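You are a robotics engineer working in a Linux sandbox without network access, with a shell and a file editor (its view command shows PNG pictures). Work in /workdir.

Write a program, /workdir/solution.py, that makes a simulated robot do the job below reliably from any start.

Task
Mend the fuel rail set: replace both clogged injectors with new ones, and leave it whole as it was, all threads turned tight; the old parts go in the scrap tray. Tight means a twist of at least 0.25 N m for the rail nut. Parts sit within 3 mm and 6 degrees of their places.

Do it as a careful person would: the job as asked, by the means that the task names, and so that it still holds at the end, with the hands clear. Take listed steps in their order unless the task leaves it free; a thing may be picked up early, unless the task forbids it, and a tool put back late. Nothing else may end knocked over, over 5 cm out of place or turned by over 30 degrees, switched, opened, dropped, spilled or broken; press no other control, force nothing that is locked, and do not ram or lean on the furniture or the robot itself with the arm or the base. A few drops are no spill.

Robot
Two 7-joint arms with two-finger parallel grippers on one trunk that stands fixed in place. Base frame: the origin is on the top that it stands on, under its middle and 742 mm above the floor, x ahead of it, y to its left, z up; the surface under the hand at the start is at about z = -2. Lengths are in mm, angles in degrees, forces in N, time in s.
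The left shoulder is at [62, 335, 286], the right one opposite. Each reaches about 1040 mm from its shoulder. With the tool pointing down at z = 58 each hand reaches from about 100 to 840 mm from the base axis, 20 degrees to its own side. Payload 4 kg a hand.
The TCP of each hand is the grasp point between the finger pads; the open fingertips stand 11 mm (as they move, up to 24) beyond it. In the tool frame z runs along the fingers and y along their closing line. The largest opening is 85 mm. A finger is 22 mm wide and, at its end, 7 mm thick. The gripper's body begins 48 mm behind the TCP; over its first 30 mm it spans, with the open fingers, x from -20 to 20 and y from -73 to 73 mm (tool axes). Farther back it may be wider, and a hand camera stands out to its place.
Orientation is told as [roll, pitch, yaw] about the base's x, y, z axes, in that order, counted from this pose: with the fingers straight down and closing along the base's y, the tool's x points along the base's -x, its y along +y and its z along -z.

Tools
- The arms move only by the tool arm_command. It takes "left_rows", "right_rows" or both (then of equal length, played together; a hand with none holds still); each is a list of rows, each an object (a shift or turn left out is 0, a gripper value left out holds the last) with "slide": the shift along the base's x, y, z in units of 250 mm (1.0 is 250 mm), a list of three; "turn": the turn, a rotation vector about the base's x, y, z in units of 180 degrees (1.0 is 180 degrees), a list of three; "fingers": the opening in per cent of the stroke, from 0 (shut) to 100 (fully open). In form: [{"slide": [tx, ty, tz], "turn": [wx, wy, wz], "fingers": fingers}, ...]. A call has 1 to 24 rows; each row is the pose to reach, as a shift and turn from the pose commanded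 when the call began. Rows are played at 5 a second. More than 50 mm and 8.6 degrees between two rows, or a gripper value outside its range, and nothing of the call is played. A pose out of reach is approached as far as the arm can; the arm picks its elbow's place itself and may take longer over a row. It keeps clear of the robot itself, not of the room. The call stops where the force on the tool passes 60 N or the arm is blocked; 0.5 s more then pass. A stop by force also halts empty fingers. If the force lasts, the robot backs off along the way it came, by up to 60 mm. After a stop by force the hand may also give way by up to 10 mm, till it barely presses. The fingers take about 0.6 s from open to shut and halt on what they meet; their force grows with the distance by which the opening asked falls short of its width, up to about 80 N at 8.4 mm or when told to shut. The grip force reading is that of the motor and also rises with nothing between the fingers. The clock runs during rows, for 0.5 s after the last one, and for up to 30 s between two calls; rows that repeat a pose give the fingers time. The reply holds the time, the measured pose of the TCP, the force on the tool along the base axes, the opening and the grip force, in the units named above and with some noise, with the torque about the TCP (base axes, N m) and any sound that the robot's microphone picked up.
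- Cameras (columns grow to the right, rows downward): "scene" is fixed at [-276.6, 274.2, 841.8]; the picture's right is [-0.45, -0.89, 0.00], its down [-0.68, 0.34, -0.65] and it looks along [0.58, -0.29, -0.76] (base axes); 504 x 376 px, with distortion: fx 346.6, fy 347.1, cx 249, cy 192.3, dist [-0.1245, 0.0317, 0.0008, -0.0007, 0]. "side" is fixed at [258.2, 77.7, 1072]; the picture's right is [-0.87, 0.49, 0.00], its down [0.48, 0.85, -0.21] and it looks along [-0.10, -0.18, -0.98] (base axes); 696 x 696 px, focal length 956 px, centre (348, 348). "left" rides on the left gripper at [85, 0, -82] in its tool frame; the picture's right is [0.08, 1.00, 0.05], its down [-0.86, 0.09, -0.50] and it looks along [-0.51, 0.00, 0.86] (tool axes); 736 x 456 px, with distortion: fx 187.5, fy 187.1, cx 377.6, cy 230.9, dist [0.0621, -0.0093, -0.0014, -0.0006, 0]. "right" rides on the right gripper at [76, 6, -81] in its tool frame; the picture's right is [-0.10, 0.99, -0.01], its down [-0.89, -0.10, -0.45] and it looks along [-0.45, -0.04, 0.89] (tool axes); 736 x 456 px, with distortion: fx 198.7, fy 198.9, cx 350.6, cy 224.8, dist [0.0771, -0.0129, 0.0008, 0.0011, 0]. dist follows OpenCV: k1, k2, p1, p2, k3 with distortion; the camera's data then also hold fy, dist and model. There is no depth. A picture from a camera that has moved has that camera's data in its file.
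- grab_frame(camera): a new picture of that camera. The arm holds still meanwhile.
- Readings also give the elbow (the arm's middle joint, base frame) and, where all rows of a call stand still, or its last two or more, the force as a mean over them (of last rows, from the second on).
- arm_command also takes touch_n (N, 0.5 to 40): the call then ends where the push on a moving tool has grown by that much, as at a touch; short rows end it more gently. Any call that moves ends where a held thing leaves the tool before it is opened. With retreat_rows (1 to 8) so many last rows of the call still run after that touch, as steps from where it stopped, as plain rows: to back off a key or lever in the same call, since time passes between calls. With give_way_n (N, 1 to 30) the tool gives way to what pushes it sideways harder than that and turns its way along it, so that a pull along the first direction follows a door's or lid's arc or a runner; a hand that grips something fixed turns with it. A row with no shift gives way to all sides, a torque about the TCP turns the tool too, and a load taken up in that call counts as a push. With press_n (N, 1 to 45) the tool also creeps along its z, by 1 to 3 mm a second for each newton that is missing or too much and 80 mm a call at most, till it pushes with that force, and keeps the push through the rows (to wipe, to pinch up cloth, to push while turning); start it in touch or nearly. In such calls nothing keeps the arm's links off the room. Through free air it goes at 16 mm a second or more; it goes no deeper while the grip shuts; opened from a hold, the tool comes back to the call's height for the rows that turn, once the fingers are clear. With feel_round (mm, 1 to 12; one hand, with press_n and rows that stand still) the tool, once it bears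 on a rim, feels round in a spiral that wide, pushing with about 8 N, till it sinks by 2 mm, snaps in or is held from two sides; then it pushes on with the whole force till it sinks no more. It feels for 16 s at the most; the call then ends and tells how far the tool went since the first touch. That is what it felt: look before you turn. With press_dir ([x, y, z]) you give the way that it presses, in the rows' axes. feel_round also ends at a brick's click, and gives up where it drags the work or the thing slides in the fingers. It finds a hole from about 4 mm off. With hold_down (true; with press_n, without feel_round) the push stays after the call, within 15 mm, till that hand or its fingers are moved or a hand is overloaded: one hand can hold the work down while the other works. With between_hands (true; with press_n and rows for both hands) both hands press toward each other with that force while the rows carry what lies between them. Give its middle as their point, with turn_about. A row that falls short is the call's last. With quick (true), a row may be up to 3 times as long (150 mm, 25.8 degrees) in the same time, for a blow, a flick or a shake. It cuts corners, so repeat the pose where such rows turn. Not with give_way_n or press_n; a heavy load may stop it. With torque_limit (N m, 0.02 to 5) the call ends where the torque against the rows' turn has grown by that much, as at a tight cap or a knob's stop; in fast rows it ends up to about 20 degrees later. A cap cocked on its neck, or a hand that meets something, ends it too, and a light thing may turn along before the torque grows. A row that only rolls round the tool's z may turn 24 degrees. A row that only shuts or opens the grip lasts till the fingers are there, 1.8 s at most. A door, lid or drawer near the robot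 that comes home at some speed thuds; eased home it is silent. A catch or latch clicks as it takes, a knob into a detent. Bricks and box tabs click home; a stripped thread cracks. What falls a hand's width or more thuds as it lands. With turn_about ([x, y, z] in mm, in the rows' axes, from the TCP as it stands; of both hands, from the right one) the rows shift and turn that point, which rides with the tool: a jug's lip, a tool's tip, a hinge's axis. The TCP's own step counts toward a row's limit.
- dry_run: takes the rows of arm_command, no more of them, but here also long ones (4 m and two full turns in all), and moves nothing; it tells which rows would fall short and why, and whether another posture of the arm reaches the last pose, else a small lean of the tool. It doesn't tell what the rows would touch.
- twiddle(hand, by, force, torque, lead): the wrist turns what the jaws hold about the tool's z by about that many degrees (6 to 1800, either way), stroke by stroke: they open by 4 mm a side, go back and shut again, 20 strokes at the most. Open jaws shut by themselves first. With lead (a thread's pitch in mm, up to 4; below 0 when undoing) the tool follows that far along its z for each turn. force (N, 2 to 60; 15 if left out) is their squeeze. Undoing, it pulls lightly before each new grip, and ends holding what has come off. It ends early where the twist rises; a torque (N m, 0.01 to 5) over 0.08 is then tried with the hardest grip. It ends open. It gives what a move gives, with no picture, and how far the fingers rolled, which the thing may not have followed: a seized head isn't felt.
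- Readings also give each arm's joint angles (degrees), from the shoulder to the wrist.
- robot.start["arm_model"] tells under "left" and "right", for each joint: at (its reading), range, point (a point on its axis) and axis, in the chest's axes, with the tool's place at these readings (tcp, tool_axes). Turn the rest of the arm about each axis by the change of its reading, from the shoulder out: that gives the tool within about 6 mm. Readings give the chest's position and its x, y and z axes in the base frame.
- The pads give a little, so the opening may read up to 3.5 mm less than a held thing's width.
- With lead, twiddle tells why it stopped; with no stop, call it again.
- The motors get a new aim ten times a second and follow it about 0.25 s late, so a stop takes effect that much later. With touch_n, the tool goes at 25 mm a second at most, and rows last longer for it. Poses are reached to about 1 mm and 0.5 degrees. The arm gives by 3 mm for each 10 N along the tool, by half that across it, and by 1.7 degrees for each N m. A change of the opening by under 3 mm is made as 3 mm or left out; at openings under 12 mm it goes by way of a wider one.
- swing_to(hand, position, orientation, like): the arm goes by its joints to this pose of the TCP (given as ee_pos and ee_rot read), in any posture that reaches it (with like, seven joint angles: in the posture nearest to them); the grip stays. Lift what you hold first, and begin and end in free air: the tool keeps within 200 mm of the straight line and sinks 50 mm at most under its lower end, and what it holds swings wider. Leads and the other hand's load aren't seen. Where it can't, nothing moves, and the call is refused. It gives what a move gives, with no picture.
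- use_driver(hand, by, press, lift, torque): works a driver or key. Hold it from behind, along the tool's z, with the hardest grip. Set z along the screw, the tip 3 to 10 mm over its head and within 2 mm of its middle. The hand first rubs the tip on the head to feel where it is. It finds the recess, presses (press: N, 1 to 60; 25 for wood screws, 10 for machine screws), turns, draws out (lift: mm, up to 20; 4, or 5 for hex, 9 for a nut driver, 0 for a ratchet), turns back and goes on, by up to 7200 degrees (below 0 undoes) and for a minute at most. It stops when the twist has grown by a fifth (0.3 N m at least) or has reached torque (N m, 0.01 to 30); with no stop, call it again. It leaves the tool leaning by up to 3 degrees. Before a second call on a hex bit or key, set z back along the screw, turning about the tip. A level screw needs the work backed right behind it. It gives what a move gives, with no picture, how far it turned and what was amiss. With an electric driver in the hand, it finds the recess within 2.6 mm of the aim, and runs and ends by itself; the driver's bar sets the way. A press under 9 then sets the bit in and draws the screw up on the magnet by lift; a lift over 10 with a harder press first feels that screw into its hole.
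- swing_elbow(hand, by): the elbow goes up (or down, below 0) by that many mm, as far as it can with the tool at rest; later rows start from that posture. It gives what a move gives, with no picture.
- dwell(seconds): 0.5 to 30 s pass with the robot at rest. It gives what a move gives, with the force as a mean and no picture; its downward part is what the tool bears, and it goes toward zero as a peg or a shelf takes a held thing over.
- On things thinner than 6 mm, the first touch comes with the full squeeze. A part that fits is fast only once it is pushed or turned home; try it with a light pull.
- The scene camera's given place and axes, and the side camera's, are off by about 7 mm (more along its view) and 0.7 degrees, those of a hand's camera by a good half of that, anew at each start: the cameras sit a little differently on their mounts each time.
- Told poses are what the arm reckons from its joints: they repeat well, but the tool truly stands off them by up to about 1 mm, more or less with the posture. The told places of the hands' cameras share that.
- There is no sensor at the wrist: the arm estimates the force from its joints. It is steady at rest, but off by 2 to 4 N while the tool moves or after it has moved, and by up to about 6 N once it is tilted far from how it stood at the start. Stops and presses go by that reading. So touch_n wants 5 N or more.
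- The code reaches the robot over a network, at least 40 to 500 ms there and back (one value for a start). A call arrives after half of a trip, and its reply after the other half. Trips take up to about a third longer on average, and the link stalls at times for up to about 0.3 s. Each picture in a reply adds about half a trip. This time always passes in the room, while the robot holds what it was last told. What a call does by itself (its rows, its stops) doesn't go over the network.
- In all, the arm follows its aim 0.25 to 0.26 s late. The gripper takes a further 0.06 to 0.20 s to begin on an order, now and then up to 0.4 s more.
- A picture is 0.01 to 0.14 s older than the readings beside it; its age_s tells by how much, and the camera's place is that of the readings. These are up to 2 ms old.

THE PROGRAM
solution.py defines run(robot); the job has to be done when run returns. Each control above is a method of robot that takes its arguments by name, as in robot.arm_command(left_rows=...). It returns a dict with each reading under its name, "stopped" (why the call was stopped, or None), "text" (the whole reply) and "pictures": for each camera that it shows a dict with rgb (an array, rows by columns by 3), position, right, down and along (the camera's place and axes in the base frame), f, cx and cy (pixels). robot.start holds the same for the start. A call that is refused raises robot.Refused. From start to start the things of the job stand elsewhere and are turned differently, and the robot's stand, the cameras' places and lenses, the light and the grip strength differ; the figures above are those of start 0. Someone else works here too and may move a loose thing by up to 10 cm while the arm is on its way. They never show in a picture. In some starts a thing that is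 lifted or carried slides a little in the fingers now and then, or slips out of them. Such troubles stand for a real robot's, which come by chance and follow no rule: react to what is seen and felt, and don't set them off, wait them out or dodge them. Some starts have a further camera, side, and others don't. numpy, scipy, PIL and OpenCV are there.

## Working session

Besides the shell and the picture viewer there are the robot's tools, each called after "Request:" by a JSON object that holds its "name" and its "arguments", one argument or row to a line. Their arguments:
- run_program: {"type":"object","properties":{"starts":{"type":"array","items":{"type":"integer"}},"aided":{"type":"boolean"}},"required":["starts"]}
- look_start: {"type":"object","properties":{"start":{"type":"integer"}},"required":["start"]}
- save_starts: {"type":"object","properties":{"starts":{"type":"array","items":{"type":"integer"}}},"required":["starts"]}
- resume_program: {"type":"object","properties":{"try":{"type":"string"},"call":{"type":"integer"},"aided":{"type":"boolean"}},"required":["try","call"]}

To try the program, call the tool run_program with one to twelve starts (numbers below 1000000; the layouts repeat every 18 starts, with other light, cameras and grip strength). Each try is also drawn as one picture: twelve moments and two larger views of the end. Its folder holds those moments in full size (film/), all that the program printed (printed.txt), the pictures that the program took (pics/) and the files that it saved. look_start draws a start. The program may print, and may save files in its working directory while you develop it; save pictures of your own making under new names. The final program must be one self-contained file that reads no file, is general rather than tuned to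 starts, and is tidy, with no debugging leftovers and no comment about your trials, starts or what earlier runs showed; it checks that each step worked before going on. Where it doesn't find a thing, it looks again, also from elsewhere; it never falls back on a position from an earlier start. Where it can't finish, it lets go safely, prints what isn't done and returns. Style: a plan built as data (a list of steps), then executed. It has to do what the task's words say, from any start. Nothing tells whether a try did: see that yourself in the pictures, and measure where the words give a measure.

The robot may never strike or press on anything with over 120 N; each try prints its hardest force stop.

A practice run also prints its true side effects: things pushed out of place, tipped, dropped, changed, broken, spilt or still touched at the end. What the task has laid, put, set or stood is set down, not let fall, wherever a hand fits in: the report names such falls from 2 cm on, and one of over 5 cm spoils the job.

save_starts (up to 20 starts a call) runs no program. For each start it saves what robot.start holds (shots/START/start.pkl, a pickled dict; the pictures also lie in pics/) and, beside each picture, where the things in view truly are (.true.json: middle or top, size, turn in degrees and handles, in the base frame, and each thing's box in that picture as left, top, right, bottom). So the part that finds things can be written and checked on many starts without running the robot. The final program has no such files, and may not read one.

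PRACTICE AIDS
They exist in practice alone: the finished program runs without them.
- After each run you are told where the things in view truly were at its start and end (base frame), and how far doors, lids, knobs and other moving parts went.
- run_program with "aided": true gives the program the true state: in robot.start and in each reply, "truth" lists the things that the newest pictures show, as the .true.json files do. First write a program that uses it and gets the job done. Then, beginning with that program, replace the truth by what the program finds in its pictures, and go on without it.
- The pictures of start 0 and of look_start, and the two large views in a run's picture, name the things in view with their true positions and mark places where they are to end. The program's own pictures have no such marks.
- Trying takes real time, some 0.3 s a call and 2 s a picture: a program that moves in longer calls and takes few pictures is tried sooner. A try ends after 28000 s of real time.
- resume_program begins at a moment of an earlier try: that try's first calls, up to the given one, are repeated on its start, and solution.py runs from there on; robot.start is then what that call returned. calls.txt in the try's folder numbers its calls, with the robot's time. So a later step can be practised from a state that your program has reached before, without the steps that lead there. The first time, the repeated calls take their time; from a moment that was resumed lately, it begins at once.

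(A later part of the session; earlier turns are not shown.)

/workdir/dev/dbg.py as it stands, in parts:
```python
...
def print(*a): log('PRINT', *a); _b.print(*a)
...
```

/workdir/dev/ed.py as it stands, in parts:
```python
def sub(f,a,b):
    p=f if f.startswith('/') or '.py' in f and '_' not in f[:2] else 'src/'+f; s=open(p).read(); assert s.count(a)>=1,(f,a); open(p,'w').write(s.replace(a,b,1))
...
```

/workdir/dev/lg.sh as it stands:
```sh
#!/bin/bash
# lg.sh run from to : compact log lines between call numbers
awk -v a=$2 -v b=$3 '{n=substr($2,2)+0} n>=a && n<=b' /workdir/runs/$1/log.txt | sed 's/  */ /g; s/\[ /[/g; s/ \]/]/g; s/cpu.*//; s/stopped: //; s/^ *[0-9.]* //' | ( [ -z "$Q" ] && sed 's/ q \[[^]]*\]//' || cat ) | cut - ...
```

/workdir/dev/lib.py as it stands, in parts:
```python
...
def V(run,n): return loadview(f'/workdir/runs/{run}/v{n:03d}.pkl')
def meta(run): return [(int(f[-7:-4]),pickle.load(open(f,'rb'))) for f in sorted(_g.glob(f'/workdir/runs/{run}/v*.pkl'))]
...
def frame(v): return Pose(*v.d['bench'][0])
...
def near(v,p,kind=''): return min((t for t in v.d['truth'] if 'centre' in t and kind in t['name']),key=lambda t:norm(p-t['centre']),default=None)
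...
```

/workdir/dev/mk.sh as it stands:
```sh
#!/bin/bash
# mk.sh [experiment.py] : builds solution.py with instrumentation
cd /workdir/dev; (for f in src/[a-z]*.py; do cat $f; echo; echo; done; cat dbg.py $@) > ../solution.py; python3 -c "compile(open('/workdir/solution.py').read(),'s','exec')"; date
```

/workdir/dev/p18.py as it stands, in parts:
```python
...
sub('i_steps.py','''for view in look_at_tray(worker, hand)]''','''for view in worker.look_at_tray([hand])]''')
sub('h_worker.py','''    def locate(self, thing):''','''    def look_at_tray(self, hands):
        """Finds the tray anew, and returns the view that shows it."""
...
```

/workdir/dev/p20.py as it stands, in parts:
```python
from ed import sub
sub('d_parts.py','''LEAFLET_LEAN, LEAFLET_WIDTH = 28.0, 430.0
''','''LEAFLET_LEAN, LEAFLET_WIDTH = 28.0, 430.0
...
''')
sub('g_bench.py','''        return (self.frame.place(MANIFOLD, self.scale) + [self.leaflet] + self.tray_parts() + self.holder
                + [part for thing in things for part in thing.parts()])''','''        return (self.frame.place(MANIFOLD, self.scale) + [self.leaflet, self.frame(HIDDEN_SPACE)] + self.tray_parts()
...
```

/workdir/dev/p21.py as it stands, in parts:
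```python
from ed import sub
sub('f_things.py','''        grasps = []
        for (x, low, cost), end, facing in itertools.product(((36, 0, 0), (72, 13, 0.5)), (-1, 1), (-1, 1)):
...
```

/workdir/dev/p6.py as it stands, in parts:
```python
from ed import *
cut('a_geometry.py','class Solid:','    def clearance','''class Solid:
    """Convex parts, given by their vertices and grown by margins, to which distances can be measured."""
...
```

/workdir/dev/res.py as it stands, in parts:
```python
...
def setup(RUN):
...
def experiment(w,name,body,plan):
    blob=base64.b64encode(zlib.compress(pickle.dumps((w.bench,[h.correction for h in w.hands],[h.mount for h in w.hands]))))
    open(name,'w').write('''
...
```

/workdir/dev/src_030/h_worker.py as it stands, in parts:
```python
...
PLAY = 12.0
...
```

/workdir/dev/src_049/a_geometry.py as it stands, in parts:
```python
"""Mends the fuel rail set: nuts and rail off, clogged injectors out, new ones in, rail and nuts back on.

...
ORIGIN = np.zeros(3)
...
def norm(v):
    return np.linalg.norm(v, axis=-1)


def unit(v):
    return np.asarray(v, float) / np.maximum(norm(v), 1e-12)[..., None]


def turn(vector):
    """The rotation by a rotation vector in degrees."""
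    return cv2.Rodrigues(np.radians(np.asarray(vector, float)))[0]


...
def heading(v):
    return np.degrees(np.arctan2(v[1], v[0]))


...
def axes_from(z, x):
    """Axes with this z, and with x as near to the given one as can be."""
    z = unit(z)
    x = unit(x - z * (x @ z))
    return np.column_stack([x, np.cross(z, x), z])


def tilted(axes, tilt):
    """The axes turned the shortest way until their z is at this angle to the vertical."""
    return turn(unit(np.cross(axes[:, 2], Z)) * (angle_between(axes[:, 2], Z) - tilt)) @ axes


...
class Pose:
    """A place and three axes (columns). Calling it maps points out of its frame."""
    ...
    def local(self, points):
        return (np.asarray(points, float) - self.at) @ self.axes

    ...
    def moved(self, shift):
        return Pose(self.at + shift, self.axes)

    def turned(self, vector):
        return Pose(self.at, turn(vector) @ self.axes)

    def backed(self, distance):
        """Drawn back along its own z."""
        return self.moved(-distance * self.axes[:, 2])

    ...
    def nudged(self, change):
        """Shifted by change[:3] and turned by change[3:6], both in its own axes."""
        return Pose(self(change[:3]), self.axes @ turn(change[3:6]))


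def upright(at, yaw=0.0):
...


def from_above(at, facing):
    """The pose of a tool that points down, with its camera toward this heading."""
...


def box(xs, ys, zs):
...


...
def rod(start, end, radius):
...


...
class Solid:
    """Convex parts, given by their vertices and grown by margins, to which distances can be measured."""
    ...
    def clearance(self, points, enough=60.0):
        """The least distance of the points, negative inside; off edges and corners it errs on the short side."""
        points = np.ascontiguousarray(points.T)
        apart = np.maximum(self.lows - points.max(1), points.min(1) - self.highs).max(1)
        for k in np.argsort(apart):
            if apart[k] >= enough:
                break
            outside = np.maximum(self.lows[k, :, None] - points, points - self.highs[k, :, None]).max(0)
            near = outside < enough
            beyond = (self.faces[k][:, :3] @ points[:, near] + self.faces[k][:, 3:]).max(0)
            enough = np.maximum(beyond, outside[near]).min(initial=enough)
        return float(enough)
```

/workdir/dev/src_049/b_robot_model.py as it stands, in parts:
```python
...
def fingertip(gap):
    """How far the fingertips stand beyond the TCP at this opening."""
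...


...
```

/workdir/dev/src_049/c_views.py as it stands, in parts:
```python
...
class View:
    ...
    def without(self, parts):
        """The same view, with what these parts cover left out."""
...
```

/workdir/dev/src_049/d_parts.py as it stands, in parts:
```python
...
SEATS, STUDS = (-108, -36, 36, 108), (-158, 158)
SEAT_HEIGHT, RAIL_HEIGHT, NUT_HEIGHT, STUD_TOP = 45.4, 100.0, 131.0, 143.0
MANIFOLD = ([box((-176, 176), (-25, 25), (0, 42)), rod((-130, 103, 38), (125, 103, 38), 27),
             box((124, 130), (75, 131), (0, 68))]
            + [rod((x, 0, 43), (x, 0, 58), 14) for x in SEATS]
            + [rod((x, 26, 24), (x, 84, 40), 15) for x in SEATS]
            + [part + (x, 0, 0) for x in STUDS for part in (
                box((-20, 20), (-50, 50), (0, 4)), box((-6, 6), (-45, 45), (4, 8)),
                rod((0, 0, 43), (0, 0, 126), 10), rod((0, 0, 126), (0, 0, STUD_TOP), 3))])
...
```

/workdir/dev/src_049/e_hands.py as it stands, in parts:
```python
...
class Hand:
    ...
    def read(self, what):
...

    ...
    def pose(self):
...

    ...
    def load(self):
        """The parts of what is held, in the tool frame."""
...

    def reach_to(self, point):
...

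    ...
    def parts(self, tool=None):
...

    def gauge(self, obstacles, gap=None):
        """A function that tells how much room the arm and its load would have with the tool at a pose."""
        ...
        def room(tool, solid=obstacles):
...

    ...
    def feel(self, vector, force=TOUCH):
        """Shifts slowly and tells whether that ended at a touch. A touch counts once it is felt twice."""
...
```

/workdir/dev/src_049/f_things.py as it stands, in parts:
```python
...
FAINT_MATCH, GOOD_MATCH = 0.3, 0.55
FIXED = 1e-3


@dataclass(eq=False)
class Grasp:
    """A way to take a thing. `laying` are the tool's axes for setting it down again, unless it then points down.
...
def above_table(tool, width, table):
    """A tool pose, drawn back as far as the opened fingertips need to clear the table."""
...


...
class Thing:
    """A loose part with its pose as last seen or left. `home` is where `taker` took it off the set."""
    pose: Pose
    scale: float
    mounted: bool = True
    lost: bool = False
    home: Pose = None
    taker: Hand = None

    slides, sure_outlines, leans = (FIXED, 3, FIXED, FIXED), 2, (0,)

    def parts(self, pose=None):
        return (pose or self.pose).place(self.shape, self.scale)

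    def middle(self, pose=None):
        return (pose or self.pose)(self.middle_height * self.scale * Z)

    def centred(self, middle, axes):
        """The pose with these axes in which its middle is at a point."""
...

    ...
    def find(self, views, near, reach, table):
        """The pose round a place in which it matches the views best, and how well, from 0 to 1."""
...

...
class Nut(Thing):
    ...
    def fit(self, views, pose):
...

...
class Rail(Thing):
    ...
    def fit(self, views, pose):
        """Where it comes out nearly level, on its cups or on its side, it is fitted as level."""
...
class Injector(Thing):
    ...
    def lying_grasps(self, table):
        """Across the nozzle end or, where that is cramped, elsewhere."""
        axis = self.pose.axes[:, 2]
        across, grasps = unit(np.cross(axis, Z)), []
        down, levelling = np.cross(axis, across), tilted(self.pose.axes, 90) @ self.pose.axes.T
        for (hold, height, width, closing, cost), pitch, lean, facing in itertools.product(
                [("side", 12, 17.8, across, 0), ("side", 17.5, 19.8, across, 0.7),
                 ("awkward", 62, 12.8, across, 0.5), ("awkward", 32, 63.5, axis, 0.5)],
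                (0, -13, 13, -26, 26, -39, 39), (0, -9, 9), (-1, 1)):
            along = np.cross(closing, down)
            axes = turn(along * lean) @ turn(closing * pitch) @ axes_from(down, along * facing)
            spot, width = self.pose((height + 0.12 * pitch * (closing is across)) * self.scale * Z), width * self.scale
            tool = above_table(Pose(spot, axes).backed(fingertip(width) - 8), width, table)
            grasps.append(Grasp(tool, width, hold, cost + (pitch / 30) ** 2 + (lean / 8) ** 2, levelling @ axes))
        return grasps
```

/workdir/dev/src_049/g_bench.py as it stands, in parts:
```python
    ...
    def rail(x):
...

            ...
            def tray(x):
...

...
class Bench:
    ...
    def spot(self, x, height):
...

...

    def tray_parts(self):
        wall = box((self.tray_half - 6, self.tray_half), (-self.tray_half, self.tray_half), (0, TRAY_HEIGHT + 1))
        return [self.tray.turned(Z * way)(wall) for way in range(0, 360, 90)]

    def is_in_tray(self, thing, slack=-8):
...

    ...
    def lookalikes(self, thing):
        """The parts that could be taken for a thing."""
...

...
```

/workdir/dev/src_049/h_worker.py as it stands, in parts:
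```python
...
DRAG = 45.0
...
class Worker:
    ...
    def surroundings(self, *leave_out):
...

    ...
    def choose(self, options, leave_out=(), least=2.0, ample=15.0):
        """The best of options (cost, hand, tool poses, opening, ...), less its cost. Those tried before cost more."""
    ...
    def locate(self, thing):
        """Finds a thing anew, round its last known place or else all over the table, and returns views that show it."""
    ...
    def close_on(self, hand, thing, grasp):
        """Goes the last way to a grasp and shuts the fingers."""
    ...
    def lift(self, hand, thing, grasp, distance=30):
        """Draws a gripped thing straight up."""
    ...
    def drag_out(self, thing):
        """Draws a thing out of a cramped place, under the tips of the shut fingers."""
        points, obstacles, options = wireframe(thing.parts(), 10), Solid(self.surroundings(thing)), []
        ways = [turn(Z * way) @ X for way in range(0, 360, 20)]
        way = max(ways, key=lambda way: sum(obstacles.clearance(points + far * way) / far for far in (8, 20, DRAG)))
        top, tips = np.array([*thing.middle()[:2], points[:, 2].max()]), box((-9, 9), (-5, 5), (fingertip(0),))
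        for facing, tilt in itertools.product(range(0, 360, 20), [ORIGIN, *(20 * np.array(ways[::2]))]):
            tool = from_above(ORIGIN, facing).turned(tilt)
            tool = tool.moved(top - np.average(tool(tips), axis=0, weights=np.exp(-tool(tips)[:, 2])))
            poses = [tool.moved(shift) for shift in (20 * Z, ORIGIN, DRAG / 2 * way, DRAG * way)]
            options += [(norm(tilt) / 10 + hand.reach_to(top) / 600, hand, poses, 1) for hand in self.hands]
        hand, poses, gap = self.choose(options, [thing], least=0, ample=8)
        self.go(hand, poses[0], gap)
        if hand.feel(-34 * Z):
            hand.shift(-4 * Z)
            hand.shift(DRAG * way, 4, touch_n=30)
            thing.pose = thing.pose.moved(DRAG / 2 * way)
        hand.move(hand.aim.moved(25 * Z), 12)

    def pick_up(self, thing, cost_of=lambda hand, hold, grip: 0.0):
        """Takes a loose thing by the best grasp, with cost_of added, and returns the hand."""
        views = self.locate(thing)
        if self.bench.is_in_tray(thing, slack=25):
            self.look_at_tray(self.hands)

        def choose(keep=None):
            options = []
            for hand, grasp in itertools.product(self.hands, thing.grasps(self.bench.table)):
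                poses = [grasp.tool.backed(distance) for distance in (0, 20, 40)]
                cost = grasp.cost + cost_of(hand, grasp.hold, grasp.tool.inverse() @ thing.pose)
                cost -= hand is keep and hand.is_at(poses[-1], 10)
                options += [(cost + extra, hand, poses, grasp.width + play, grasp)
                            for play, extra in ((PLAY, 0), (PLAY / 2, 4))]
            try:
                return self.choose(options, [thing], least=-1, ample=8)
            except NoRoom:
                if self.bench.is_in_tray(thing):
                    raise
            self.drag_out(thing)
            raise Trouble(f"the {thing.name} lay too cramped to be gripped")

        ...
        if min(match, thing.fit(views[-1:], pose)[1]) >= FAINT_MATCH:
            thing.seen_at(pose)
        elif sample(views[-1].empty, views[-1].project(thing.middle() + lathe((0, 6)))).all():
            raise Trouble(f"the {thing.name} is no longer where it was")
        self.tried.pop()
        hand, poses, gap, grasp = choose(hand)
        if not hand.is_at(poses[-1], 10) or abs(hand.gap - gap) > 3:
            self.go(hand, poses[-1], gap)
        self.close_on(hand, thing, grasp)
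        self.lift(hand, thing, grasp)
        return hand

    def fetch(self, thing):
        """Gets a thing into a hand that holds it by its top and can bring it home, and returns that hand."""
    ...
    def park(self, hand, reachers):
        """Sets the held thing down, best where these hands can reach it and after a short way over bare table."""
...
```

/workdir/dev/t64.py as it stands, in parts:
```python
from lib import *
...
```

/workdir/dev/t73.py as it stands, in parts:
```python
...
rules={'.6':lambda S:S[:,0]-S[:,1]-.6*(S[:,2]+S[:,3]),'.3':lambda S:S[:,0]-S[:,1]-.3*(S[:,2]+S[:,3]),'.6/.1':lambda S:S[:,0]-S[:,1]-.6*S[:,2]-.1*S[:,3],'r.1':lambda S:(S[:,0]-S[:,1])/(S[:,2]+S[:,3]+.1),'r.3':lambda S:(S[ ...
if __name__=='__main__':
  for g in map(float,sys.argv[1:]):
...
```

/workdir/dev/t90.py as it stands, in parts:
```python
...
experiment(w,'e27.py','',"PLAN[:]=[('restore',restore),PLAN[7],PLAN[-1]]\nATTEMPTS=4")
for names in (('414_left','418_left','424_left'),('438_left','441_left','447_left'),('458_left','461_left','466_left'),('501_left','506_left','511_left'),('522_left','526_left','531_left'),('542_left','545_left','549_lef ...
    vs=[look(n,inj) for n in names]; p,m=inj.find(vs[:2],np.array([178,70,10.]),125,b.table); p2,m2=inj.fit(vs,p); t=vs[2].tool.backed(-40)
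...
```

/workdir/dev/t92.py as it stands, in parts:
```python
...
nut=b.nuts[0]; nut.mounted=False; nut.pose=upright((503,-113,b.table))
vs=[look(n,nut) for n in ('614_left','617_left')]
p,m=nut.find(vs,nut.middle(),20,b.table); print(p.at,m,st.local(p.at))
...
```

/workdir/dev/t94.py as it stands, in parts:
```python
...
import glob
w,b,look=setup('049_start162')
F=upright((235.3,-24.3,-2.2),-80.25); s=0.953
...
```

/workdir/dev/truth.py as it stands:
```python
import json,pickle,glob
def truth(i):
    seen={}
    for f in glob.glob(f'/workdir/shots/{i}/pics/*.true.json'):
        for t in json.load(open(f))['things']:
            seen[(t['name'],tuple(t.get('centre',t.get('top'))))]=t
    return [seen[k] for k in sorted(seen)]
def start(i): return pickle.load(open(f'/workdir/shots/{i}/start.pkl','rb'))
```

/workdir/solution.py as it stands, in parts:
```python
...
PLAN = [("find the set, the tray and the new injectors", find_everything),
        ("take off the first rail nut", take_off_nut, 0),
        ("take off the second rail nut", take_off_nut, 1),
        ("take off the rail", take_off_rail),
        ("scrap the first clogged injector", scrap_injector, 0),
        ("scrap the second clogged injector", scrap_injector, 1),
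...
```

```bash
cd /workdir/dev; cat > p22.py <<'E'
from ed import sub
sub('d_parts.py','''MANIFOLD = ([box((-176, 176), (-25, 25), (0, 42)), rod(''','''MANIFOLD = ([box((-176, 176), (-29.5, 25), (0, 42)), rod(''')
sub('d_parts.py','''            + [rod((x, 26, 24), (x, 84, 40), 15) for x in SEATS]
''','''            + [rod((x, 26, 24), (x, 84, 40), 15) for x in SEATS]
            + [box((x - 4, x + 4), (-33, -29), (21, 29)) for x in range(-144, 145, 72)]
''')
sub('d_parts.py','box((-20, 20), (-50, 50), (0, 4)), box((-6, 6), (-45, 45), (4, 8))','box((-18, 18), (-50, 50), (0, 4)), box((-5, 5), (-45, 45), (4, 8))')
sub('a_geometry.py','''        return float(enough)
''','''        return float(enough)

    def screens(self, points, eye):
        """The parts that may hide these points from an eye, but that can hardly be seen behind them."""
        return [part for part, faces in zip(self.parts, self.faces)
                if ((faces @ (*eye, 1) < 0) & ((points @ faces[:, :3].T > -faces[:, 3]).mean(0) > 0.8)).any()]
''')
E
python3 p22.py; head -4 lib.py
cat > t95.py <<'E'
from res import *
w,b,look=setup('049_start162')
b.frame=upright((235.3,-24.3,-2.2),-80.25); b.scale=0.953
for t in b.things: t.scale=b.scale
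b.nuts[0].pose=upright((420,474,b.table)); b.nuts[1].pose=upright((469,-275,b.table)); b.rail.pose=upright((470,-400,b.table),-140)
for k in range(4): b.seated[k].pose=b.seated[k].home=b.spot(SEATS[k],SEAT_HEIGHT)
for k,p in zip(b.clogged_seats,((336,-352),(284,-321))): b.seated[k].pose=b.seated[k].centred(np.array([*p,11.]),turn(Y*90))
b.spares.sort(key=lambda s:-s.middle()[0]); b.spares[0].pose=b.seated[2].home; b.spares[0].mounted=True; inj=b.spares[1]; inj.lost=True; inj.pose=upright((150,20,150))
def rep(p,m): return '%.2f mid %s ax %s'%(m,b.frame.local(p(32*Z*b.scale)).round(1),(p.axes[:,2]@b.frame.axes).round(2))
if __name__=='__main__':
  for names in (('414_left','418_left','424_left'),('438_left','441_left','447_left'),('458_left','461_left','466_left'),('501_left','506_left','511_left'),('522_left','526_left','531_left'),('542_left','545_left','549_left')):
    vs=[look(n,inj) for n in names]; p,m=inj.find(vs[:2],np.array([178,70,10.]),125,b.table); p2,m2=inj.fit(vs,p)
    S=Solid(w.surroundings(inj)); vm=[v.without(S.screens(np.vstack(inj.parts(p)),v.camera.at)) for v in vs]
    print(names[2],[b.frame.local(v.camera.at).round()[1] for v in vs],'\n  find',rep(p,m),'\n  fit ',rep(p2,m2),'\n  mfit',rep(*inj.fit(vm,p)),'\n  mfnd',rep(*inj.find(vm[:2],inj.middle(p),30,b.table)),'\n  mfn3',rep(*inj.find(vm,inj.middle(p),30,b.table)))
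  R='051_start162'; M=meta(R); V_=[(d['who'],V(R,n)) for n,d in M]
  i=0
  while i+1<len(V_):
    k=3 if i+2<len(V_) and 'look_at' not in V_[i+2][0] else 2
    vs=[v.without(b.lookalikes(inj)) for _,v in V_[i:i+k]]; i+=k
    p,m=inj.find(vs[:2],np.array([178,70,10.]),125,b.table); p2,m2=inj.fit(vs,p)
    S=Solid(w.surroundings(inj)); vm=[v.without(S.screens(np.vstack(inj.parts(p)),v.camera.at)) for v in vs]
    t=near(vs[1],p.at,'injector'); print(i,[b.frame.local(v.camera.at).round()[1] for v in vs],'true',b.frame.local(t['centre']).round(1),t['tilt'],'\n  find',rep(p,m),'\n  fit ',rep(p2,m2),'\n  mfit',rep(*inj.fit(vm,p)),'\n  mfnd',rep(*inj.find(vm[:2],inj.middle(p),30,b.table)),'\n  mfn3',rep(*inj.find(vm,inj.middle(p),30,b.table)))
E
python3 t95.py
```

```text
import glob as _g
for _f in sorted(_g.glob('/workdir/dev/src/[a-y]*.py')): exec(compile(open(_f).read(),_f,'exec'))
np.set_printoptions(precision=2,suppress=True,linewidth=200)
from mont import mont
424_left [np.float64(37.0), np.float64(-66.0), np.float64(-128.0)] 
  find 0.79 mid [-94.4 -44.7  17.5] ax [-0.94  0.17  0.28] 
  fit  0.81 mid [-94.8 -45.2  16.1] ax [-0.91  0.21  0.35] 
  mfit 0.81 mid [-94.8 -45.3  16. ] ax [-0.91  0.23  0.35] 
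  mfnd 0.80 mid [-105.3  -42.4   20.4] ax [ 0.96 -0.23 -0.19] 
  mfn3 0.82 mid [-94.8 -45.2  16. ] ax [-0.91  0.22  0.35]
447_left [np.float64(35.0), np.float64(-104.0), np.float64(15.0)] 
  find 0.68 mid [-114.   -37.2   18.2] ax [-0.97 -0.02  0.24] 
  fit  0.69 mid [-114.1  -37.4   18. ] ax [-0.95 -0.01  0.3 ] 
  mfit 0.77 mid [-114.1  -37.4   17.7] ax [-0.96 -0.    0.28] 
  mfnd 0.75 mid [-113.7  -37.3   17.9] ax [-0.98  0.01  0.19] 
  mfn3 0.67 mid [-111.5  -34.5   25.5] ax [-0.96 -0.21 -0.18]
466_left [np.float64(42.0), np.float64(-97.0), np.float64(-17.0)] 
  find 0.66 mid [-114.4  -36.5   18.9] ax [-0.97 -0.06  0.23] 
  fit  0.67 mid [-115.   -37.2   16.3] ax [-0.95 -0.04  0.3 ] 
  mfit 0.76 mid [-114.6  -36.9   17.3] ax [-0.96 -0.04  0.28] 
  mfnd 0.73 mid [-125.4  -37.1   20.1] ax [ 0.99 -0.03 -0.13] 
  mfn3 0.78 mid [-114.6  -36.8   17.3] ax [-0.96 -0.04  0.27]
511_left [np.float64(25.0), np.float64(-135.0), np.float64(12.0)] 
  find 0.67 mid [-115.2  -37.6   15.4] ax [-0.94  0.    0.35] 
  fit  0.62 mid [-115.6  -37.4   15.2] ax [-0.93 -0.01  0.37] 
  mfit 0.81 mid [-115.4  -37.5   15.3] ax [-0.93  0.    0.36] 
  mfnd 0.76 mid [-115.1  -37.8   15.4] ax [-0.95  0.02  0.33] 
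  mfn3 0.79 mid [-114.9  -37.    16.2] ax [-0.96 -0.03  0.28]
531_left [np.float64(20.0), np.float64(-118.0), np.float64(-16.0)] 
  find 0.76 mid [-115.1  -36.4   16.6] ax [-0.96 -0.08  0.27] 
  fit  0.73 mid [-115.6  -36.8   15.1] ax [-0.94 -0.03  0.35] 
  mfit 0.82 mid [-115.6  -36.8   15.3] ax [-0.94 -0.05  0.34] 
  mfnd 0.78 mid [-114.9  -36.5   15.9] ax [-0.97 -0.05  0.23] 
  mfn3 0.81 mid [-115.7  -36.8   15.1] ax [-0.94 -0.04  0.35]
549_left [np.float64(23.0), np.float64(-18.0), np.float64(15.0)] 
  find 0.64 mid [-125.7  -37.5   21.2] ax [ 0.98  0.   -0.18] 
  fit  0.58 mid [-125.8  -36.3   21. ] ax [ 0.97 -0.08 -0.23] 
  mfit 0.74 mid [-125.1  -36.6   19.9] ax [ 0.98 -0.05 -0.19] 
  mfnd 0.82 mid [-113.5  -36.2   20.9] ax [-0.98 -0.06  0.21] 
  mfn3 0.71 mid [-122.4  -38.5   10.2] ax [-0.05  0.11  0.99]
2 [np.float64(42.0), np.float64(-99.0)] true [-117.3  -37.    11.2] 72 
  find 0.64 mid [-113.5  -36.5   18.8] ax [-0.99 -0.05  0.16] 
  fit  0.64 mid [-113.9  -36.9   18.1] ax [-0.98 -0.04  0.22] 
  mfit 0.75 mid [-114.1  -36.8   17.8] ax [-0.98 -0.02  0.21] 
  mfnd 0.76 mid [-113.4  -36.6   19. ] ax [-0.99 -0.04  0.12] 
  mfn3 0.76 mid [-113.4  -36.6   19. ] ax [-0.99 -0.04  0.12]
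4 [np.float64(29.0), np.float64(-131.0)] true [-117.3  -37.    11.2] 72 
  find 0.67 mid [-114.8  -37.8   16. ] ax [-0.96  0.04  0.29] 
  fit  0.66 mid [-115.   -37.7   15.9] ax [-0.95  0.03  0.32] 
  mfit 0.79 mid [-115.   -37.6   15.8] ax [-0.95  0.03  0.32] 
  mfnd 0.79 mid [-114.9  -37.7   15.9] ax [-0.95  0.03  0.31] 
  mfn3 0.79 mid [-114.9  -37.7   15.9] ax [-0.95  0.03  0.31]
7 [np.float64(-117.0), np.float64(20.0), np.float64(-19.0)] true [-117.3  -37.    11.2] 72 
  find 0.75 mid [-115.3  -36.2   16.9] ax [-0.96 -0.07  0.27] 
  fit  0.72 mid [-115.8  -36.8   14.7] ax [-0.94 -0.04  0.33] 
  mfit 0.81 mid [-115.7  -36.6   15. ] ax [-0.95 -0.04  0.32] 
  mfnd 0.78 mid [-115.1  -36.2   17. ] ax [-0.97 -0.06  0.24] 
  mfn3 0.82 mid [-115.6  -36.6   15.1] ax [-0.95 -0.04  0.32]
10 [np.float64(44.0), np.float64(-97.0), np.float64(18.0)] true [-117.3  -37.    11.2] 72 
  find 0.62 mid [-113.3  -36.4   19.3] ax [-0.99 -0.05  0.14] 
  fit  0.60 mid [-114.6  -37.    17.3] ax [-0.96 -0.    0.27] 
  mfit 0.78 mid [-114.7  -36.3   17.5] ax [-0.96 -0.07  0.25] 
  mfnd 0.73 mid [-114.   -36.4   18.9] ax [-0.99 -0.05  0.13] 
  mfn3 0.76 mid [-114.3  -36.1   18.1] ax [-0.97 -0.07  0.22]
13 [np.float64(43.0), np.float64(-98.0), np.float64(-19.0)] true [-104.4  -39.2   11.2] 72 
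  find 0.74 mid [-101.9  -38.    17.8] ax [-0.97 -0.05  0.25] 
  fit  0.74 mid [-102.   -38.6   16.4] ax [-0.96 -0.04  0.29] 
  mfit 0.79 mid [-102.3  -38.9   15.7] ax [-0.94 -0.01  0.33] 
  mfnd 0.80 mid [-101.3  -38.    18.3] ax [-0.99 -0.03  0.16] 
  mfn3 0.79 mid [-102.5  -38.9   15.4] ax [-0.94 -0.01  0.34]
16 [np.float64(40.0), np.float64(-99.0), np.float64(-18.0)] true [-117.3  -37.    11.2] 72 
  find 0.68 mid [-114.6  -36.4   18.4] ax [-0.97 -0.07  0.22] 
  fit  0.69 mid [-115.2  -36.9   15.8] ax [-0.96 -0.05  0.29] 
  mfit 0.80 mid [-115.   -36.6   16.2] ax [-0.96 -0.04  0.28] 
  mfnd 0.75 mid [-113.8  -36.2   19.6] ax [-0.99 -0.06  0.13] 
  mfn3 0.81 mid [-115.   -36.6   16.3] ax [-0.96 -0.03  0.28]
```

```bash
cd /workdir/dev; cp src_049/a_geometry.py src/a_geometry.py; cat > p23.py <<'E'
from ed import sub
s=open('src/f_things.py').read()
old=s[s.index('''        """Across the nozzle end or, where that is cramped, elsewhere."""'''):]
new='''        """Across the nozzle end or, where that is cramped, elsewhere."""
        axis, grasps = self.pose.axes[:, 2], []
        across = unit(np.cross(axis, Z))
        down, levelling = np.cross(axis, across), tilted(self.pose.axes, 90) @ self.pose.axes.T
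        holds = ("side", 12, 17.8, 0), ("side", 17.5, 19.8, 0.7), ("awkward", 62, 12.8, 0.5)
        for (hold, height, width, cost), (pitch, lean, extra), facing in itertools.product(holds, SLANTS, (-1, 1)):
            axes = turn(axis * lean) @ turn(across * pitch) @ axes_from(down, axis * facing)
            spot, width = self.pose((height + 0.12 * pitch) * self.scale * Z), width * self.scale
            tool = above_table(Pose(spot, axes).backed(fingertip(width) - 8), width, table)
            grasps.append(Grasp(tool, width, hold, cost + extra, levelling @ axes))
        return grasps + self.endwise_grasps(table)

    def endwise_grasps(self, table):
        """From end to end, with both ends on the pads even if it lies aslant."""
        ends, grasps = self.pose(box((0,), (0,), (0.5, 64)) * self.scale), []
        for (pitch, lean, extra), facing, aside, depth in itertools.product(SLANTS, (-90, 90), (0, -6, 6), (8, 4)):
            tool = from_above(ends.mean(0), heading(ends[1] - ends[0]) + facing).nudged((0, 0, 0, lean, pitch, 0))
            _, length, slant = np.ptp(tool.local(ends), axis=0)
            width = length + slant / 7
            tool = above_table(tool @ upright((aside, 0, slant / 2 + depth - fingertip(width))), width, table)
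            local = tool.local(ends)
            margin = min(11 - abs(local[:, 0]).max(), fingertip(width) - local[:, 2].max())
            if margin > 1:
                grasps.append(Grasp(tool, width, "awkward", extra + 4 / margin, tool.axes))
        return grasps
'''
sub('f_things.py',old,new)
sub('f_things.py','''FIXED = 1e-3
''','''FIXED = 1e-3

# How the tool may slant for a lying injector: about its closing line, across that, and at what cost.
SLANTS = [(pitch, lean, (pitch / 30) ** 2 + (lean / 8) ** 2) for pitch in range(-39, 40, 13) for lean in (0, -9, 9)]
''')
sub('f_things.py','''    lost: bool = False
''','''    lost: bool = False
    missed: bool = False
''')
sub('g_bench.py','''    def tray_parts(self):''','''    def trim_leaflet(self, thing):
        """Narrows the space allowed for the leaflet, if a thing is seen to lie within its margin."""
        left, right = self.leaflet[[0, 2]]
        stand = upright((left + right) / 2, heading(right - left))
        corners, (x, y, z) = stand.local(self.leaflet), stand.local(np.vstack(thing.parts())).T
        edge = min(x[y > z + 20], key=abs, default=0)
        if 0 < norm(right - left) / 2 - abs(edge) < 50:
            corners[corners[:, 0] * edge > 0, 0] = edge
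            self.leaflet = stand(corners)

    def tray_parts(self):''')
sub('h_worker.py','''        views = self.locate(thing)
        if self.bench.is_in_tray(thing, slack=25):''','''        views = self.locate(thing)
        self.bench.trim_leaflet(thing)
        if self.bench.is_in_tray(thing, slack=25):''')
sub('h_worker.py','''                return self.choose(options, [thing], least=-1, ample=8)
            except NoRoom:
''','''                return self.choose(options, [thing], least=4 if thing.missed else -1, ample=8)
            except NoRoom:
                thing.missed = False
''')
sub('h_worker.py','''        self.close_on(hand, thing, grasp)
        self.lift(hand, thing, grasp)
        return hand
''','''        thing.missed = True
        self.close_on(hand, thing, grasp)
        self.lift(hand, thing, grasp)
        thing.missed = False
        return hand
''')
sub('h_worker.py','''        """Takes a loose thing by the best grasp, with cost_of added, and returns the hand."""''','''        """Takes a loose thing by the best grasp, with cost_of added, and returns the hand.

        After a miss it asks for more room. Where there is too little, the thing is dragged out instead.
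        """''')
sub('h_worker.py','''        top, tips = np.array([*thing.middle()[:2], points[:, 2].max()]), box((-9, 9), (-5, 5), (fingertip(0),))
        for facing, tilt in itertools.product(range(0, 360, 20), [ORIGIN, *(20 * np.array(ways[::2]))]):
            tool = from_above(ORIGIN, facing).turned(tilt)
            tool = tool.moved(top - np.average(tool(tips), axis=0, weights=np.exp(-tool(tips)[:, 2])))
            poses = [tool.moved(shift) for shift in (20 * Z, ORIGIN, DRAG / 2 * way, DRAG * way)]
            options += [(norm(tilt) / 10 + hand.reach_to(top) / 600, hand, poses, 1) for hand in self.hands]
''','''        top, tips = thing.middle() + 7 * Z, box((-9, 9), (-5, 5), (fingertip(0),))
        for facing, tilt, ahead in itertools.product(range(0, 360, 20), [ORIGIN, *(20 * np.array(ways[::2]))], (0, 4)):
            tool = from_above(ORIGIN, facing).turned(tilt)
            tool = tool.moved(top + ahead * way - np.average(tool(tips), axis=0, weights=np.exp(-tool(tips)[:, 2])))
            poses = [tool.moved(shift) for shift in (26 * Z, ORIGIN, DRAG / 2 * way, DRAG * way)]
            cost = norm(tilt) / 10 + ahead / 4
            options += [(cost + hand.reach_to(top) / 600, hand, poses, 1) for hand in self.hands]
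''')
sub('h_worker.py','hand.feel(-34 * Z)','hand.feel(-36 * Z)')
E
python3 p23.py
cat > t96.py <<'E'
from t95 import *
inj.lost=False
for names in (('414_left','418_left','424_left'),('438_left','441_left','447_left'),('501_left','506_left','511_left'),('542_left','545_left','549_left')):
    vs=[look(n,inj) for n in names]; p,m=inj.find(vs[:2],np.array([178,70,10.]),125,b.table); inj.pose,m=inj.fit(vs,p)
    options=[]
    for hand,g in itertools.product(w.hands,inj.grasps(b.table)):
        poses=[g.tool.backed(d) for d in (0,20,40)]
        options+=[(g.cost+(5 if g.hold=='awkward' else 0)+e,hand,poses,g.width+pl,g) for pl,e in ((PLAY,0),(PLAY/2,4))]
    print(rep(inj.pose,m),len(options))
    for least in (-1,4):
      try:
        w.tried.clear(); hand,poses,gap,g=w.choose(options,[inj],least=least,ample=8); t=g.tool
        print('  ',least,hand.name,g.hold,round(g.width,1),round(gap,1),'cost',round(g.cost,2),'room',round(hand.gauge(Solid(w.surroundings(inj)),gap)(t),1),'z',t.axes[:,2]@b.frame.axes,'ends',(t.local(inj.pose(box((0,),(0,),(0.5,64))*b.scale))-fingertip(g.width)*Z).ravel())
      except NoRoom: print('  ',least,'no room')
E
python3 t96.py
```

```text
0.81 mid [-94.8 -45.2  16.1] ax [-0.91  0.21  0.35] 792
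   -1 right awkward 59.7 71.7 cost 1.01 room -1.0 z [ 0.  0. -1.] ends [  6.    28.31  -3.95   6.   -28.31 -25.33]
   4 no room
0.69 mid [-114.1  -37.4   18. ] ax [-0.95 -0.01  0.3 ] 1016
   -1 right awkward 60.3 72.3 cost 1.54 room -0.2 z [-0.    0.22 -0.97] ends [  3.96  28.87  -4.     8.04 -28.87 -21.63]
   4 no room
0.62 mid [-115.6  -37.4   15.2] ax [-0.93 -0.01  0.37] 584
   -1 no room
   4 no room
0.58 mid [-125.8  -36.3   21. ] ax [ 0.97 -0.08 -0.23] 1192
   -1 right awkward 60.9 72.9 cost 0.8 room -0.1 z [ 0.  0. -1.] ends [  6.   -29.48 -21.67   6.    29.48  -8.  ]
   4 no room
```

```bash
cd /workdir/dev; md5sum ../solution.py ../solution_049.py.bak; diff -r src_049 src | grep -c '^[<>]'; diff -rq src_049 src; grep -n "missed\|trim_leaflet\|endwise_grasps\|screens" src/*.py | cut -c1-150; sed -n 340,362p ../runs/049_start162/calls.txt | tr '\n' ';'; cat ../runs/049_start162/printed.txt
```

```text
7e350e8e56dd87f8524d66cdfe2a6a92  ../solution.py
7e350e8e56dd87f8524d66cdfe2a6a92  ../solution_049.py.bak
74
Files src_049/d_parts.py and src/d_parts.py differ
Files src_049/f_things.py and src/f_things.py differ
Files src_049/g_bench.py and src/g_bench.py differ
Files src_049/h_worker.py and src/h_worker.py differ
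src/f_things.py:37:    missed: bool = False
src/f_things.py:378:        return grasps + self.endwise_grasps(table)
src/f_things.py:380:    def endwise_grasps(self, table):
src/g_bench.py:209:    def trim_leaflet(self, thing):
src/h_worker.py:219:        self.bench.trim_leaflet(thing)
src/h_worker.py:232:                return self.choose(options, [thing], least=4 if thing.missed else -1, ample=8)
src/h_worker.py:234:                thing.missed = False
src/h_worker.py:252:        thing.missed = True
src/h_worker.py:255:        thing.missed = False
src/h_worker.py:296:                missed = sum(not 315 < user.reach_to(place) < 660 for user in reachers)
src/h_worker.py:300:                        cost = (way + abs(wrap(yaw))) / 400 + max(0, 3 - room / 20) ** 2 + 2 * DETOUR * missed
340 848.5 s dry_run;341 854.9 s arm_command;342 858.7 s arm_command;343 859.0 s grab_frame;344 861.6 s arm_command;345 864.7 s arm_command;346 866.2 s arm_command;347 870.2 s arm_command;348 871.9 s dry_run;349 876.8 s arm_command;350 878.1 s arm_command;351 880.1 s arm_command;352 882.0 s arm_command;353 882.4 s dry_run;354 886.6 s arm_command;355 887.0 s grab_frame;356 887.8 s dry_run;357 893.4 s arm_command;358 896.5 s arm_command;359 896.9 s grab_frame;360 898.7 s dry_run;361 904.4 s arm_command;362 908.3 s arm_command;Trouble in the step 'fit the second new injector': the injector slipped out of the right hand.
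Trouble in the step 'fit the second new injector': the fingers did not shut on the injector.
Trouble in the step 'fit the second new injector': the fingers did not shut on the injector.
Trouble in the step 'fit the second new injector': the fingers did not shut on the injector.
Trouble in the step 'fit the second new injector': the injector lay too cramped to be gripped.
Trouble in the step 'fit the second new injector': the fingers did not shut on the injector.
Trouble in the step 'fit the second new injector': the fingers did not shut on the injector.
Trouble in the step 'fit the second new injector': the fingers did not shut on the injector.
Not done: fit the second new injector; put the rail back; screw the first rail nut on tight; screw the second rail nut on tight.
```

```bash
cd /workdir/dev; cat > t97.py <<'E'
from t95 import *
for k in range(4): b.seated[k].home=b.spot(SEATS[k],SEAT_HEIGHT)
for t in (*b.nuts,b.rail): t.mounted=False
inj.lost=True; inj.pose=upright((150,20,150))
experiment(w,'e27.py','',"PLAN[:]=[('restore',restore),PLAN[7],PLAN[-1]]\nATTEMPTS=7")
E
python3 t97.py && ./mk.sh e27.py
```

```text
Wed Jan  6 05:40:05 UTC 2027
```

Request:
{"name": "resume_program", "arguments": {
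  "try": "049_start162",
  "call": 352,
  "aided": true
}}

```text
start 162: the simulator could not run this start; take another
```

```bash
cd /workdir; ls runs | tail -3; ls runs/052* 2>/dev/null | head; cat runs/052*/printed.txt 2>/dev/null | tail; ls -la solution.py; df -h /workdir /tmp | cat; free -g | head -2
```

```text
049_start172
049_start173
051_start162
-rw-r--r-- 1 agent agent 243909 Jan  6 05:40 solution.py
Filesystem      Size  Used Avail Use% Mounted on
/dev/vda        252G   19G   63G  23% /
/dev/vda        252G   19G   63G  23% /
               total        used        free      shared  buff/cache   available
Mem:               3           0           3           0           0           3
```

Request:
{"name": "resume_program", "arguments": {
  "try": "049_start162",
  "call": 421,
  "aided": true
}}

```text
start 162: the program ran to its end; ended at 1313 s after 134 calls; force stops 0; side effects: none; picture: runs/053_start162/film.png
truly, at the start (base frame, mm): fuel rail middle [235.0, -24.0, 115.0], turned -80.0 degrees; port injector middle [214.0, 76.0, 72.0], turned -80.0 degrees; port injector middle [225.0, 9.0, 72.0], turned -80.0 degrees; port injector middle [277.0, 146.0, 8.0], turned 52.0 degrees; port injector middle [32.0, 200.0, 7.0], turned -106.0 degrees; rail nut middle [210.0, 124.0, 133.0], turned -71.0 degrees; rail nut middle [261.0, -173.0, 132.0], turned -149.0 degrees; clogged injector middle [236.0, -59.0, 72.0], turned -80.0 degrees; clogged injector middle [248.0, -127.0, 72.0], turned -80.0 degrees; scrap tray inside top [292.0, -315.0, 2.0], turned 113.0 degrees; leaflet middle [484.0, 116.0, 128.0], turned -84.0 degrees; scrap tray middle [292.0, -315.0, 16.0], turned -67.0 degrees
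truly, at the end (base frame, mm): fuel rail middle [470.0, -400.0, 20.0], turned -140.0 degrees; port injector middle [214.0, 76.0, 72.0], turned -80.0 degrees; port injector middle [225.0, 9.0, 72.0], turned -80.0 degrees; port injector middle [236.0, -59.0, 72.0], turned -80.0 degrees; port injector middle [248.0, -127.0, 72.0], turned -79.0 degrees; rail nut middle [420.0, 474.0, 5.0], turned 50.0 degrees; rail nut middle [469.0, -275.0, 5.0], turned 85.0 degrees; clogged injector middle [336.0, -352.0, 11.0], turned 122.0 degrees; clogged injector middle [284.0, -321.0, 11.0], turned 54.0 degrees; scrap tray inside top [292.0, -315.0, 2.0], turned 113.0 degrees; scrap tray middle [292.0, -315.0, 16.0], turned -67.0 degrees
Trouble in the step 'fit the second new injector': the injector lay too cramped to be gripped.
Not done: the pads slip on a rail nut before it is surely tight.
```

```bash
cd /workdir/dev; Q= W=170 ./lg.sh 053_start162 0 75 | grep -v "view \|follow<travel<travel" | head -50
```

```text
#0 STEP restore
#0 STEP fit the second new injector
#7 SEE injector find match 0.69 [184. 81.3 17.3] yaw 169.7 tilt 87.2 | err [5. -3.7 8.3] yaw -170.0 tilt 72 
#13 SEE injector find match 0.72 [184. 84.2 12.8] yaw -179.7 tilt 79.3 | err [5. -0.8 3.8] yaw -170.0 tilt 72 
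#14 L set_gap<travel<travel [178.4 87. 187.2] [0.4 -0.1 149.9] g 67.2 F [-2 0 1] T 0.06
#18 SEE injector fit match 0.73 [182.9 85.2 9.8] yaw 173.1 tilt 70.5 | err [3.9 0.2 0.8] yaw -170.0 tilt 72 
#18 SEE injector fit match 0.74 [183.1 85.2 9.3] yaw 172.4 tilt 70.2 | err [4.1 0.2 0.3] yaw -170.0 tilt 72 
#19 L follow<move<travel [179.5 62.3 143.8] [8.7 -0.2 14.6] g 67.2 F [0 0 2] T 0.04
#20 L set_gap<travel<travel [179.4 62.3 143.6] [8.8 -0.1 14.6] g 0.0 F [0 0 2] T 0.04
#24 L shift<feel<drag_out [170.7 83.9 48.7] [-18.9 -6.8 161.] g 0.0 F [0 -1 3] T -0.1 stopped in row 16 (left hand): the force on the tool changed by as much as was asked
#25 L shift<feel<drag_out [170.6 84.1 48.8] [-18.9 -6.9 161.] g 0.0 F [0 -1 2] T -0.07 stopped in row 4 (left hand): the force on the tool changed by as much as was asked
#26 L shift<drag_out<choose [170.6 84.1 48.6] [-19. -6.8 161.1] g 0.0 F [0 1 13] T -0.07
#27 L shift<drag_out<choose [135.9 55.9 44.5] [-18.9 -6.9 161.] g 0.0 F [1 0 1] T -0.1
#28 L follow<move<drag_out [135.8 55.6 70.2] [-18.9 -6.9 161.] g 0.0 F [0 0 0] T -0.13
#28 PRINT Trouble in the step 'fit the second new injector': the injector lay too cramped to be gripped.
#29 L set_gap<draw_back<carry_out [135.8 55.5 70.2] [-18.9 -6.9 161.] g 6.0 F [0 0 0] T -0.12
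#30 L shift<draw_back<carry_out [136.1 44.7 97.9] [-18.8 -6.8 161.] g 6.0 F [1 1 2] T 0.04
#30 STEP fit the second new injector
#31 L set_gap<travel<travel [136.1 45. 97.5] [-18.9 -6.9 161.] g 85.2 F [1 1 1] T 0.04
#38 SEE injector find match 0.82 [160.1 85.4 8.6] yaw -150.4 tilt 89.2 | err [1.1 -0.6 1.6] yaw -139.0 tilt 90 
#42 L ease_posture<travel<travel [370.4 540.1 379.7] [0.2 0.2 -120.] g 85.2 F [0 1 -1] T -0.02 left hand out of reach, approached as far as the arm can: row 1
#43 L unwind<send_to_rest<go [369.9 540.4 380.] [-0.1 -0.1 -120.1] g 85.2 F [-2 -1 1] T 0.0
#44 R set_gap<travel<travel [370.1 -540. 379.6] [-0.1 -0.1 120.2] g 24.4 F [2 2 0] T -0.1
#48 R ease_posture<travel<travel [138.9 102.5 66.] [0. 0.7 -48.3] g 24.4 F [0 -1 1] T -0.15 right hand out of reach, approached as far as the arm can: row 1
#49 SEE injector fit match 0.80 [160.1 85.6 7.5] yaw -150.6 tilt 89.0 | err [1.1 -0.4 0.5] yaw -139.0 tilt 90 
#49 SEE injector fit match 0.81 [160.5 85.2 6.8] yaw -146.5 tilt 89.4 | err [1.5 -0.8 -0.2] yaw -139.0 tilt 90 
#50 R follow<move<settle [136.8 103.9 45.4] [0. 1.2 -48.2] g 24.4 F [-2 -1 0] T -0.02
#51 R follow<move<settle [138.5 102.9 44.9] [0. 0.9 -48.6] g 24.4 F [-1 1 1] T -0.06
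#52 R shift<feel<close_on [138.5 103.5 25.3] [0. 0.9 -48.6] g 24.4 F [-1 0 2] T 0.22
#53 R set_gap<close_on<pick_up [138.5 103.5 25.3] [0. 0.9 -48.6] g 18.9 F [-1 1 2] T 0.23
#54 R shift<lift<pick_up [138.4 104.3 55.4] [0. 0.9 -48.6] g 18.9 F [0 -3 1] T -0.15
#55 R follow<move<travel [139.8 102.9 131.] [0. 0.9 -48.6] g 18.9 F [-1 -1 -1] T -0.16
#59 R shift<feel<park [459. -216. 25.] [0.2 -0.1 131.9] g 18.9 F [-2 -1 1] T 0.02 stopped in row 14 (right hand): the force on the tool changed by as much as was asked; t
#60 R shift<feel<park [459.3 -215.9 25.] [0.1 -0.1 132.] g 18.9 F [-1 0 1] T 0.0 stopped in row 4 (right hand): the force on the tool changed by as much as was asked; the
#61 R set_gap<let_go<park [459.1 -216.1 25.] [0.2 -0.1 131.9] g 31.2 F [-2 0 1] T 0.01
#62 R follow<move<let_go [458.4 -215.9 60.6] [0. -0.1 131.5] g 31.2 F [0 1 0] T -0.05
#63 R follow<move<travel [459.2 -216.2 75.] [0. -0.1 131.5] g 31.2 F [0 0 1] T 0.12
#64 R set_gap<travel<travel [459.1 -216.2 74.8] [0.1 -0.1 131.5] g 85.2 F [0 0 1] T 0.12
#71 SEE injector find match 0.71 [436.5 -196.7 9.5] yaw -139.4 tilt 88.6 | err [-0.5 1.3 2.5] yaw 40.0 tilt 90 
#72 R set_gap<travel<travel [445.1 -200.3 127.8] [-0.3 0.1 -90.2] g 28.9 F [-1 -2 1] T -0.11
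#75 SEE injector fit match 0.74 [437. -197.6 8.1] yaw 42.9 tilt 90.7 | err [-0. 0.4 1.1] yaw 40.0 tilt 90 
#75 SEE injector fit match 0.84 [438.1 -199.1 5.1] yaw 33.9 tilt 89.1 | err [1.1 -1.1 -1.9] yaw 40.0 tilt 90 
```

```bash
cd /workdir/dev; python3 - <<'E'
import json,glob
L=open('/workdir/runs/049_start163/calls.txt').read().split('\n')
g=[l.split()[0] for l in L if 'grab_frame' in l]
P=sorted(glob.glob('/workdir/runs/049_start163/pics/*.json')); P=[p for p in P if not p.split('/')[-1].startswith('000')]
print(len(g),len(P))
for n,p in list(zip(g,P))[-24:-12]:
    j=json.load(open(p)); print(n,p.split('/')[-1],[round(x) for x in j['position']])
E
sed -n 460,482p ../runs/049_start163/calls.txt | tr '\n' ';'; python3 -c "
from truth import truth
for t in truth(163): print(t['name'],t.get('centre'),t.get('yaw'),t.get('size'))"
```

```text
71 71
429 480_left.json [219, 50, 191]
434 486_left.json [251, 564, 172]
437 489_left.json [359, 593, 172]
441 493_left.json [398, 515, 149]
445 497_left.json [397, 516, 108]
451 503_left.json [225, 5, 233]
475 528_right.json [532, -273, 159]
479 532_right.json [459, -126, 158]
487 541_left.json [436, -153, 252]
490 544_left.json [357, -155, 154]
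498 552_right.json [498, -274, 149]
503 557_right.json [508, -124, 217]
460 1011.7 s arm_command;461 1012.7 s arm_command;462 1014.0 s arm_command;463 1015.7 s arm_command;464 1017.1 s arm_command;465 1017.6 s dry_run;466 1023.2 s arm_command;467 1024.3 s arm_command;468 1026.1 s swing_elbow;469 1033.3 s swing_to;470 1033.8 s dry_run;471 1035.6 s arm_command;472 1037.1 s arm_command;473 1037.5 s dry_run;474 1041.8 s arm_command;475 1042.2 s grab_frame;476 1042.9 s dry_run;477 1048.6 s arm_command;478 1052.0 s arm_command;479 1052.5 s grab_frame;480 1054.8 s dry_run;481 1060.5 s arm_command;482 1062.6 s arm_command;clogged injector [198.0, 185.0, 63.0] -84.0 [19.0, 28.0, 60.0]
clogged injector [213.0, 49.0, 63.0] -84.0 [19.0, 28.0, 60.0]
fuel rail [214.0, 83.0, 107.0] -84.0 [321.0, 21.0, 44.0]
leaflet [501.0, 135.0, 121.0] -74.0 [413.0, 189.0, 261.0]
port injector [151.0, 167.0, -1.0] 65.0 [19.0, 28.0, 60.0]
port injector [206.0, 117.0, 63.0] -84.0 [19.0, 28.0, 60.0]
port injector [221.0, -19.0, 63.0] -84.0 [19.0, 28.0, 60.0]
port injector [295.0, 259.0, -1.0] 100.0 [19.0, 28.0, 60.0]
rail nut [197.0, 232.0, 125.0] -16.0 [24.0, 24.0, 14.0]
rail nut [231.0, -66.0, 123.0] 34.0 [24.0, 24.0, 14.0]
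scrap tray [255.0, -200.0, 8.0] -69.0 [130.0, 130.0, 35.0]
scrap tray inside None 111.0 [118.0, 118.0]
```

```bash
cd /workdir/dev; cat > t98.py <<'E'
from res import *
w,b,look=setup('049_start163')
b.scale=321/339; b.frame=upright((214,83,107-123*b.scale),-83.5)
for t in b.things: t.scale=b.scale
b.rail.pose=b.spot(0,RAIL_HEIGHT)
for k in range(4): b.seated[k].pose=b.seated[k].home=b.spot(SEATS[k],SEAT_HEIGHT)
for s,k in zip(b.spares,b.clogged_seats): s.pose=b.seated[k].home; s.mounted=True; b.seated[k].pose=b.seated[k].centred(b.tray.at+12*Z,turn(Y*90))
for n,x,h in zip(b.nuts,STUDS,w.hands): n.mounted=False; n.home=b.spot(x,NUT_HEIGHT+9)
b.studs=[b.spot(x,NUT_HEIGHT).at for x in STUDS]
n0,n1=b.nuts; n0.pose=upright((503.9,-113.4,b.table)); n1.pose=upright((440,-130,b.table))
vs=[look(n,n1) for n in ('614_left','617_left')]; n1.pose,m=n1.find(vs,n1.middle(),60,b.table); print(n1.pose.at,m)
experiment(w,'e27.py','''
def move_it(w): w.park(w.fetch(w.bench.nuts[0]), w.hands)
''',"PLAN[:]=[('restore',restore),('fetch',move_it),PLAN[-1]]\nATTEMPTS=5")
b.trim_leaflet(n0); print(norm(b.leaflet[2]-b.leaflet[0]))
options=[]
for hand,g in itertools.product(w.hands,n0.grasps(b.table)):
    poses=[g.tool.backed(d) for d in (0,20,40)]
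    options+=[(g.cost+e,hand,poses,g.width+pl,g) for pl,e in ((PLAY,0),(PLAY/2,4))]
hand,poses,gap,g=w.choose(options,[n0],least=-1,ample=8); print(hand.name,g.hold,g.cost,g.tool.axes[:,2],hand.gauge(Solid(w.surroundings(n0)),gap)(g.tool))
E
python3 t98.py && ./mk.sh e27.py
```

```text
[ 422.12 -174.72  -10.17] 0.9761904761904762
464.5988473370221
left awkward 9.0 [-0.04  0.2  -0.98] 3.413051317050929
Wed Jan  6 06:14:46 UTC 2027
```

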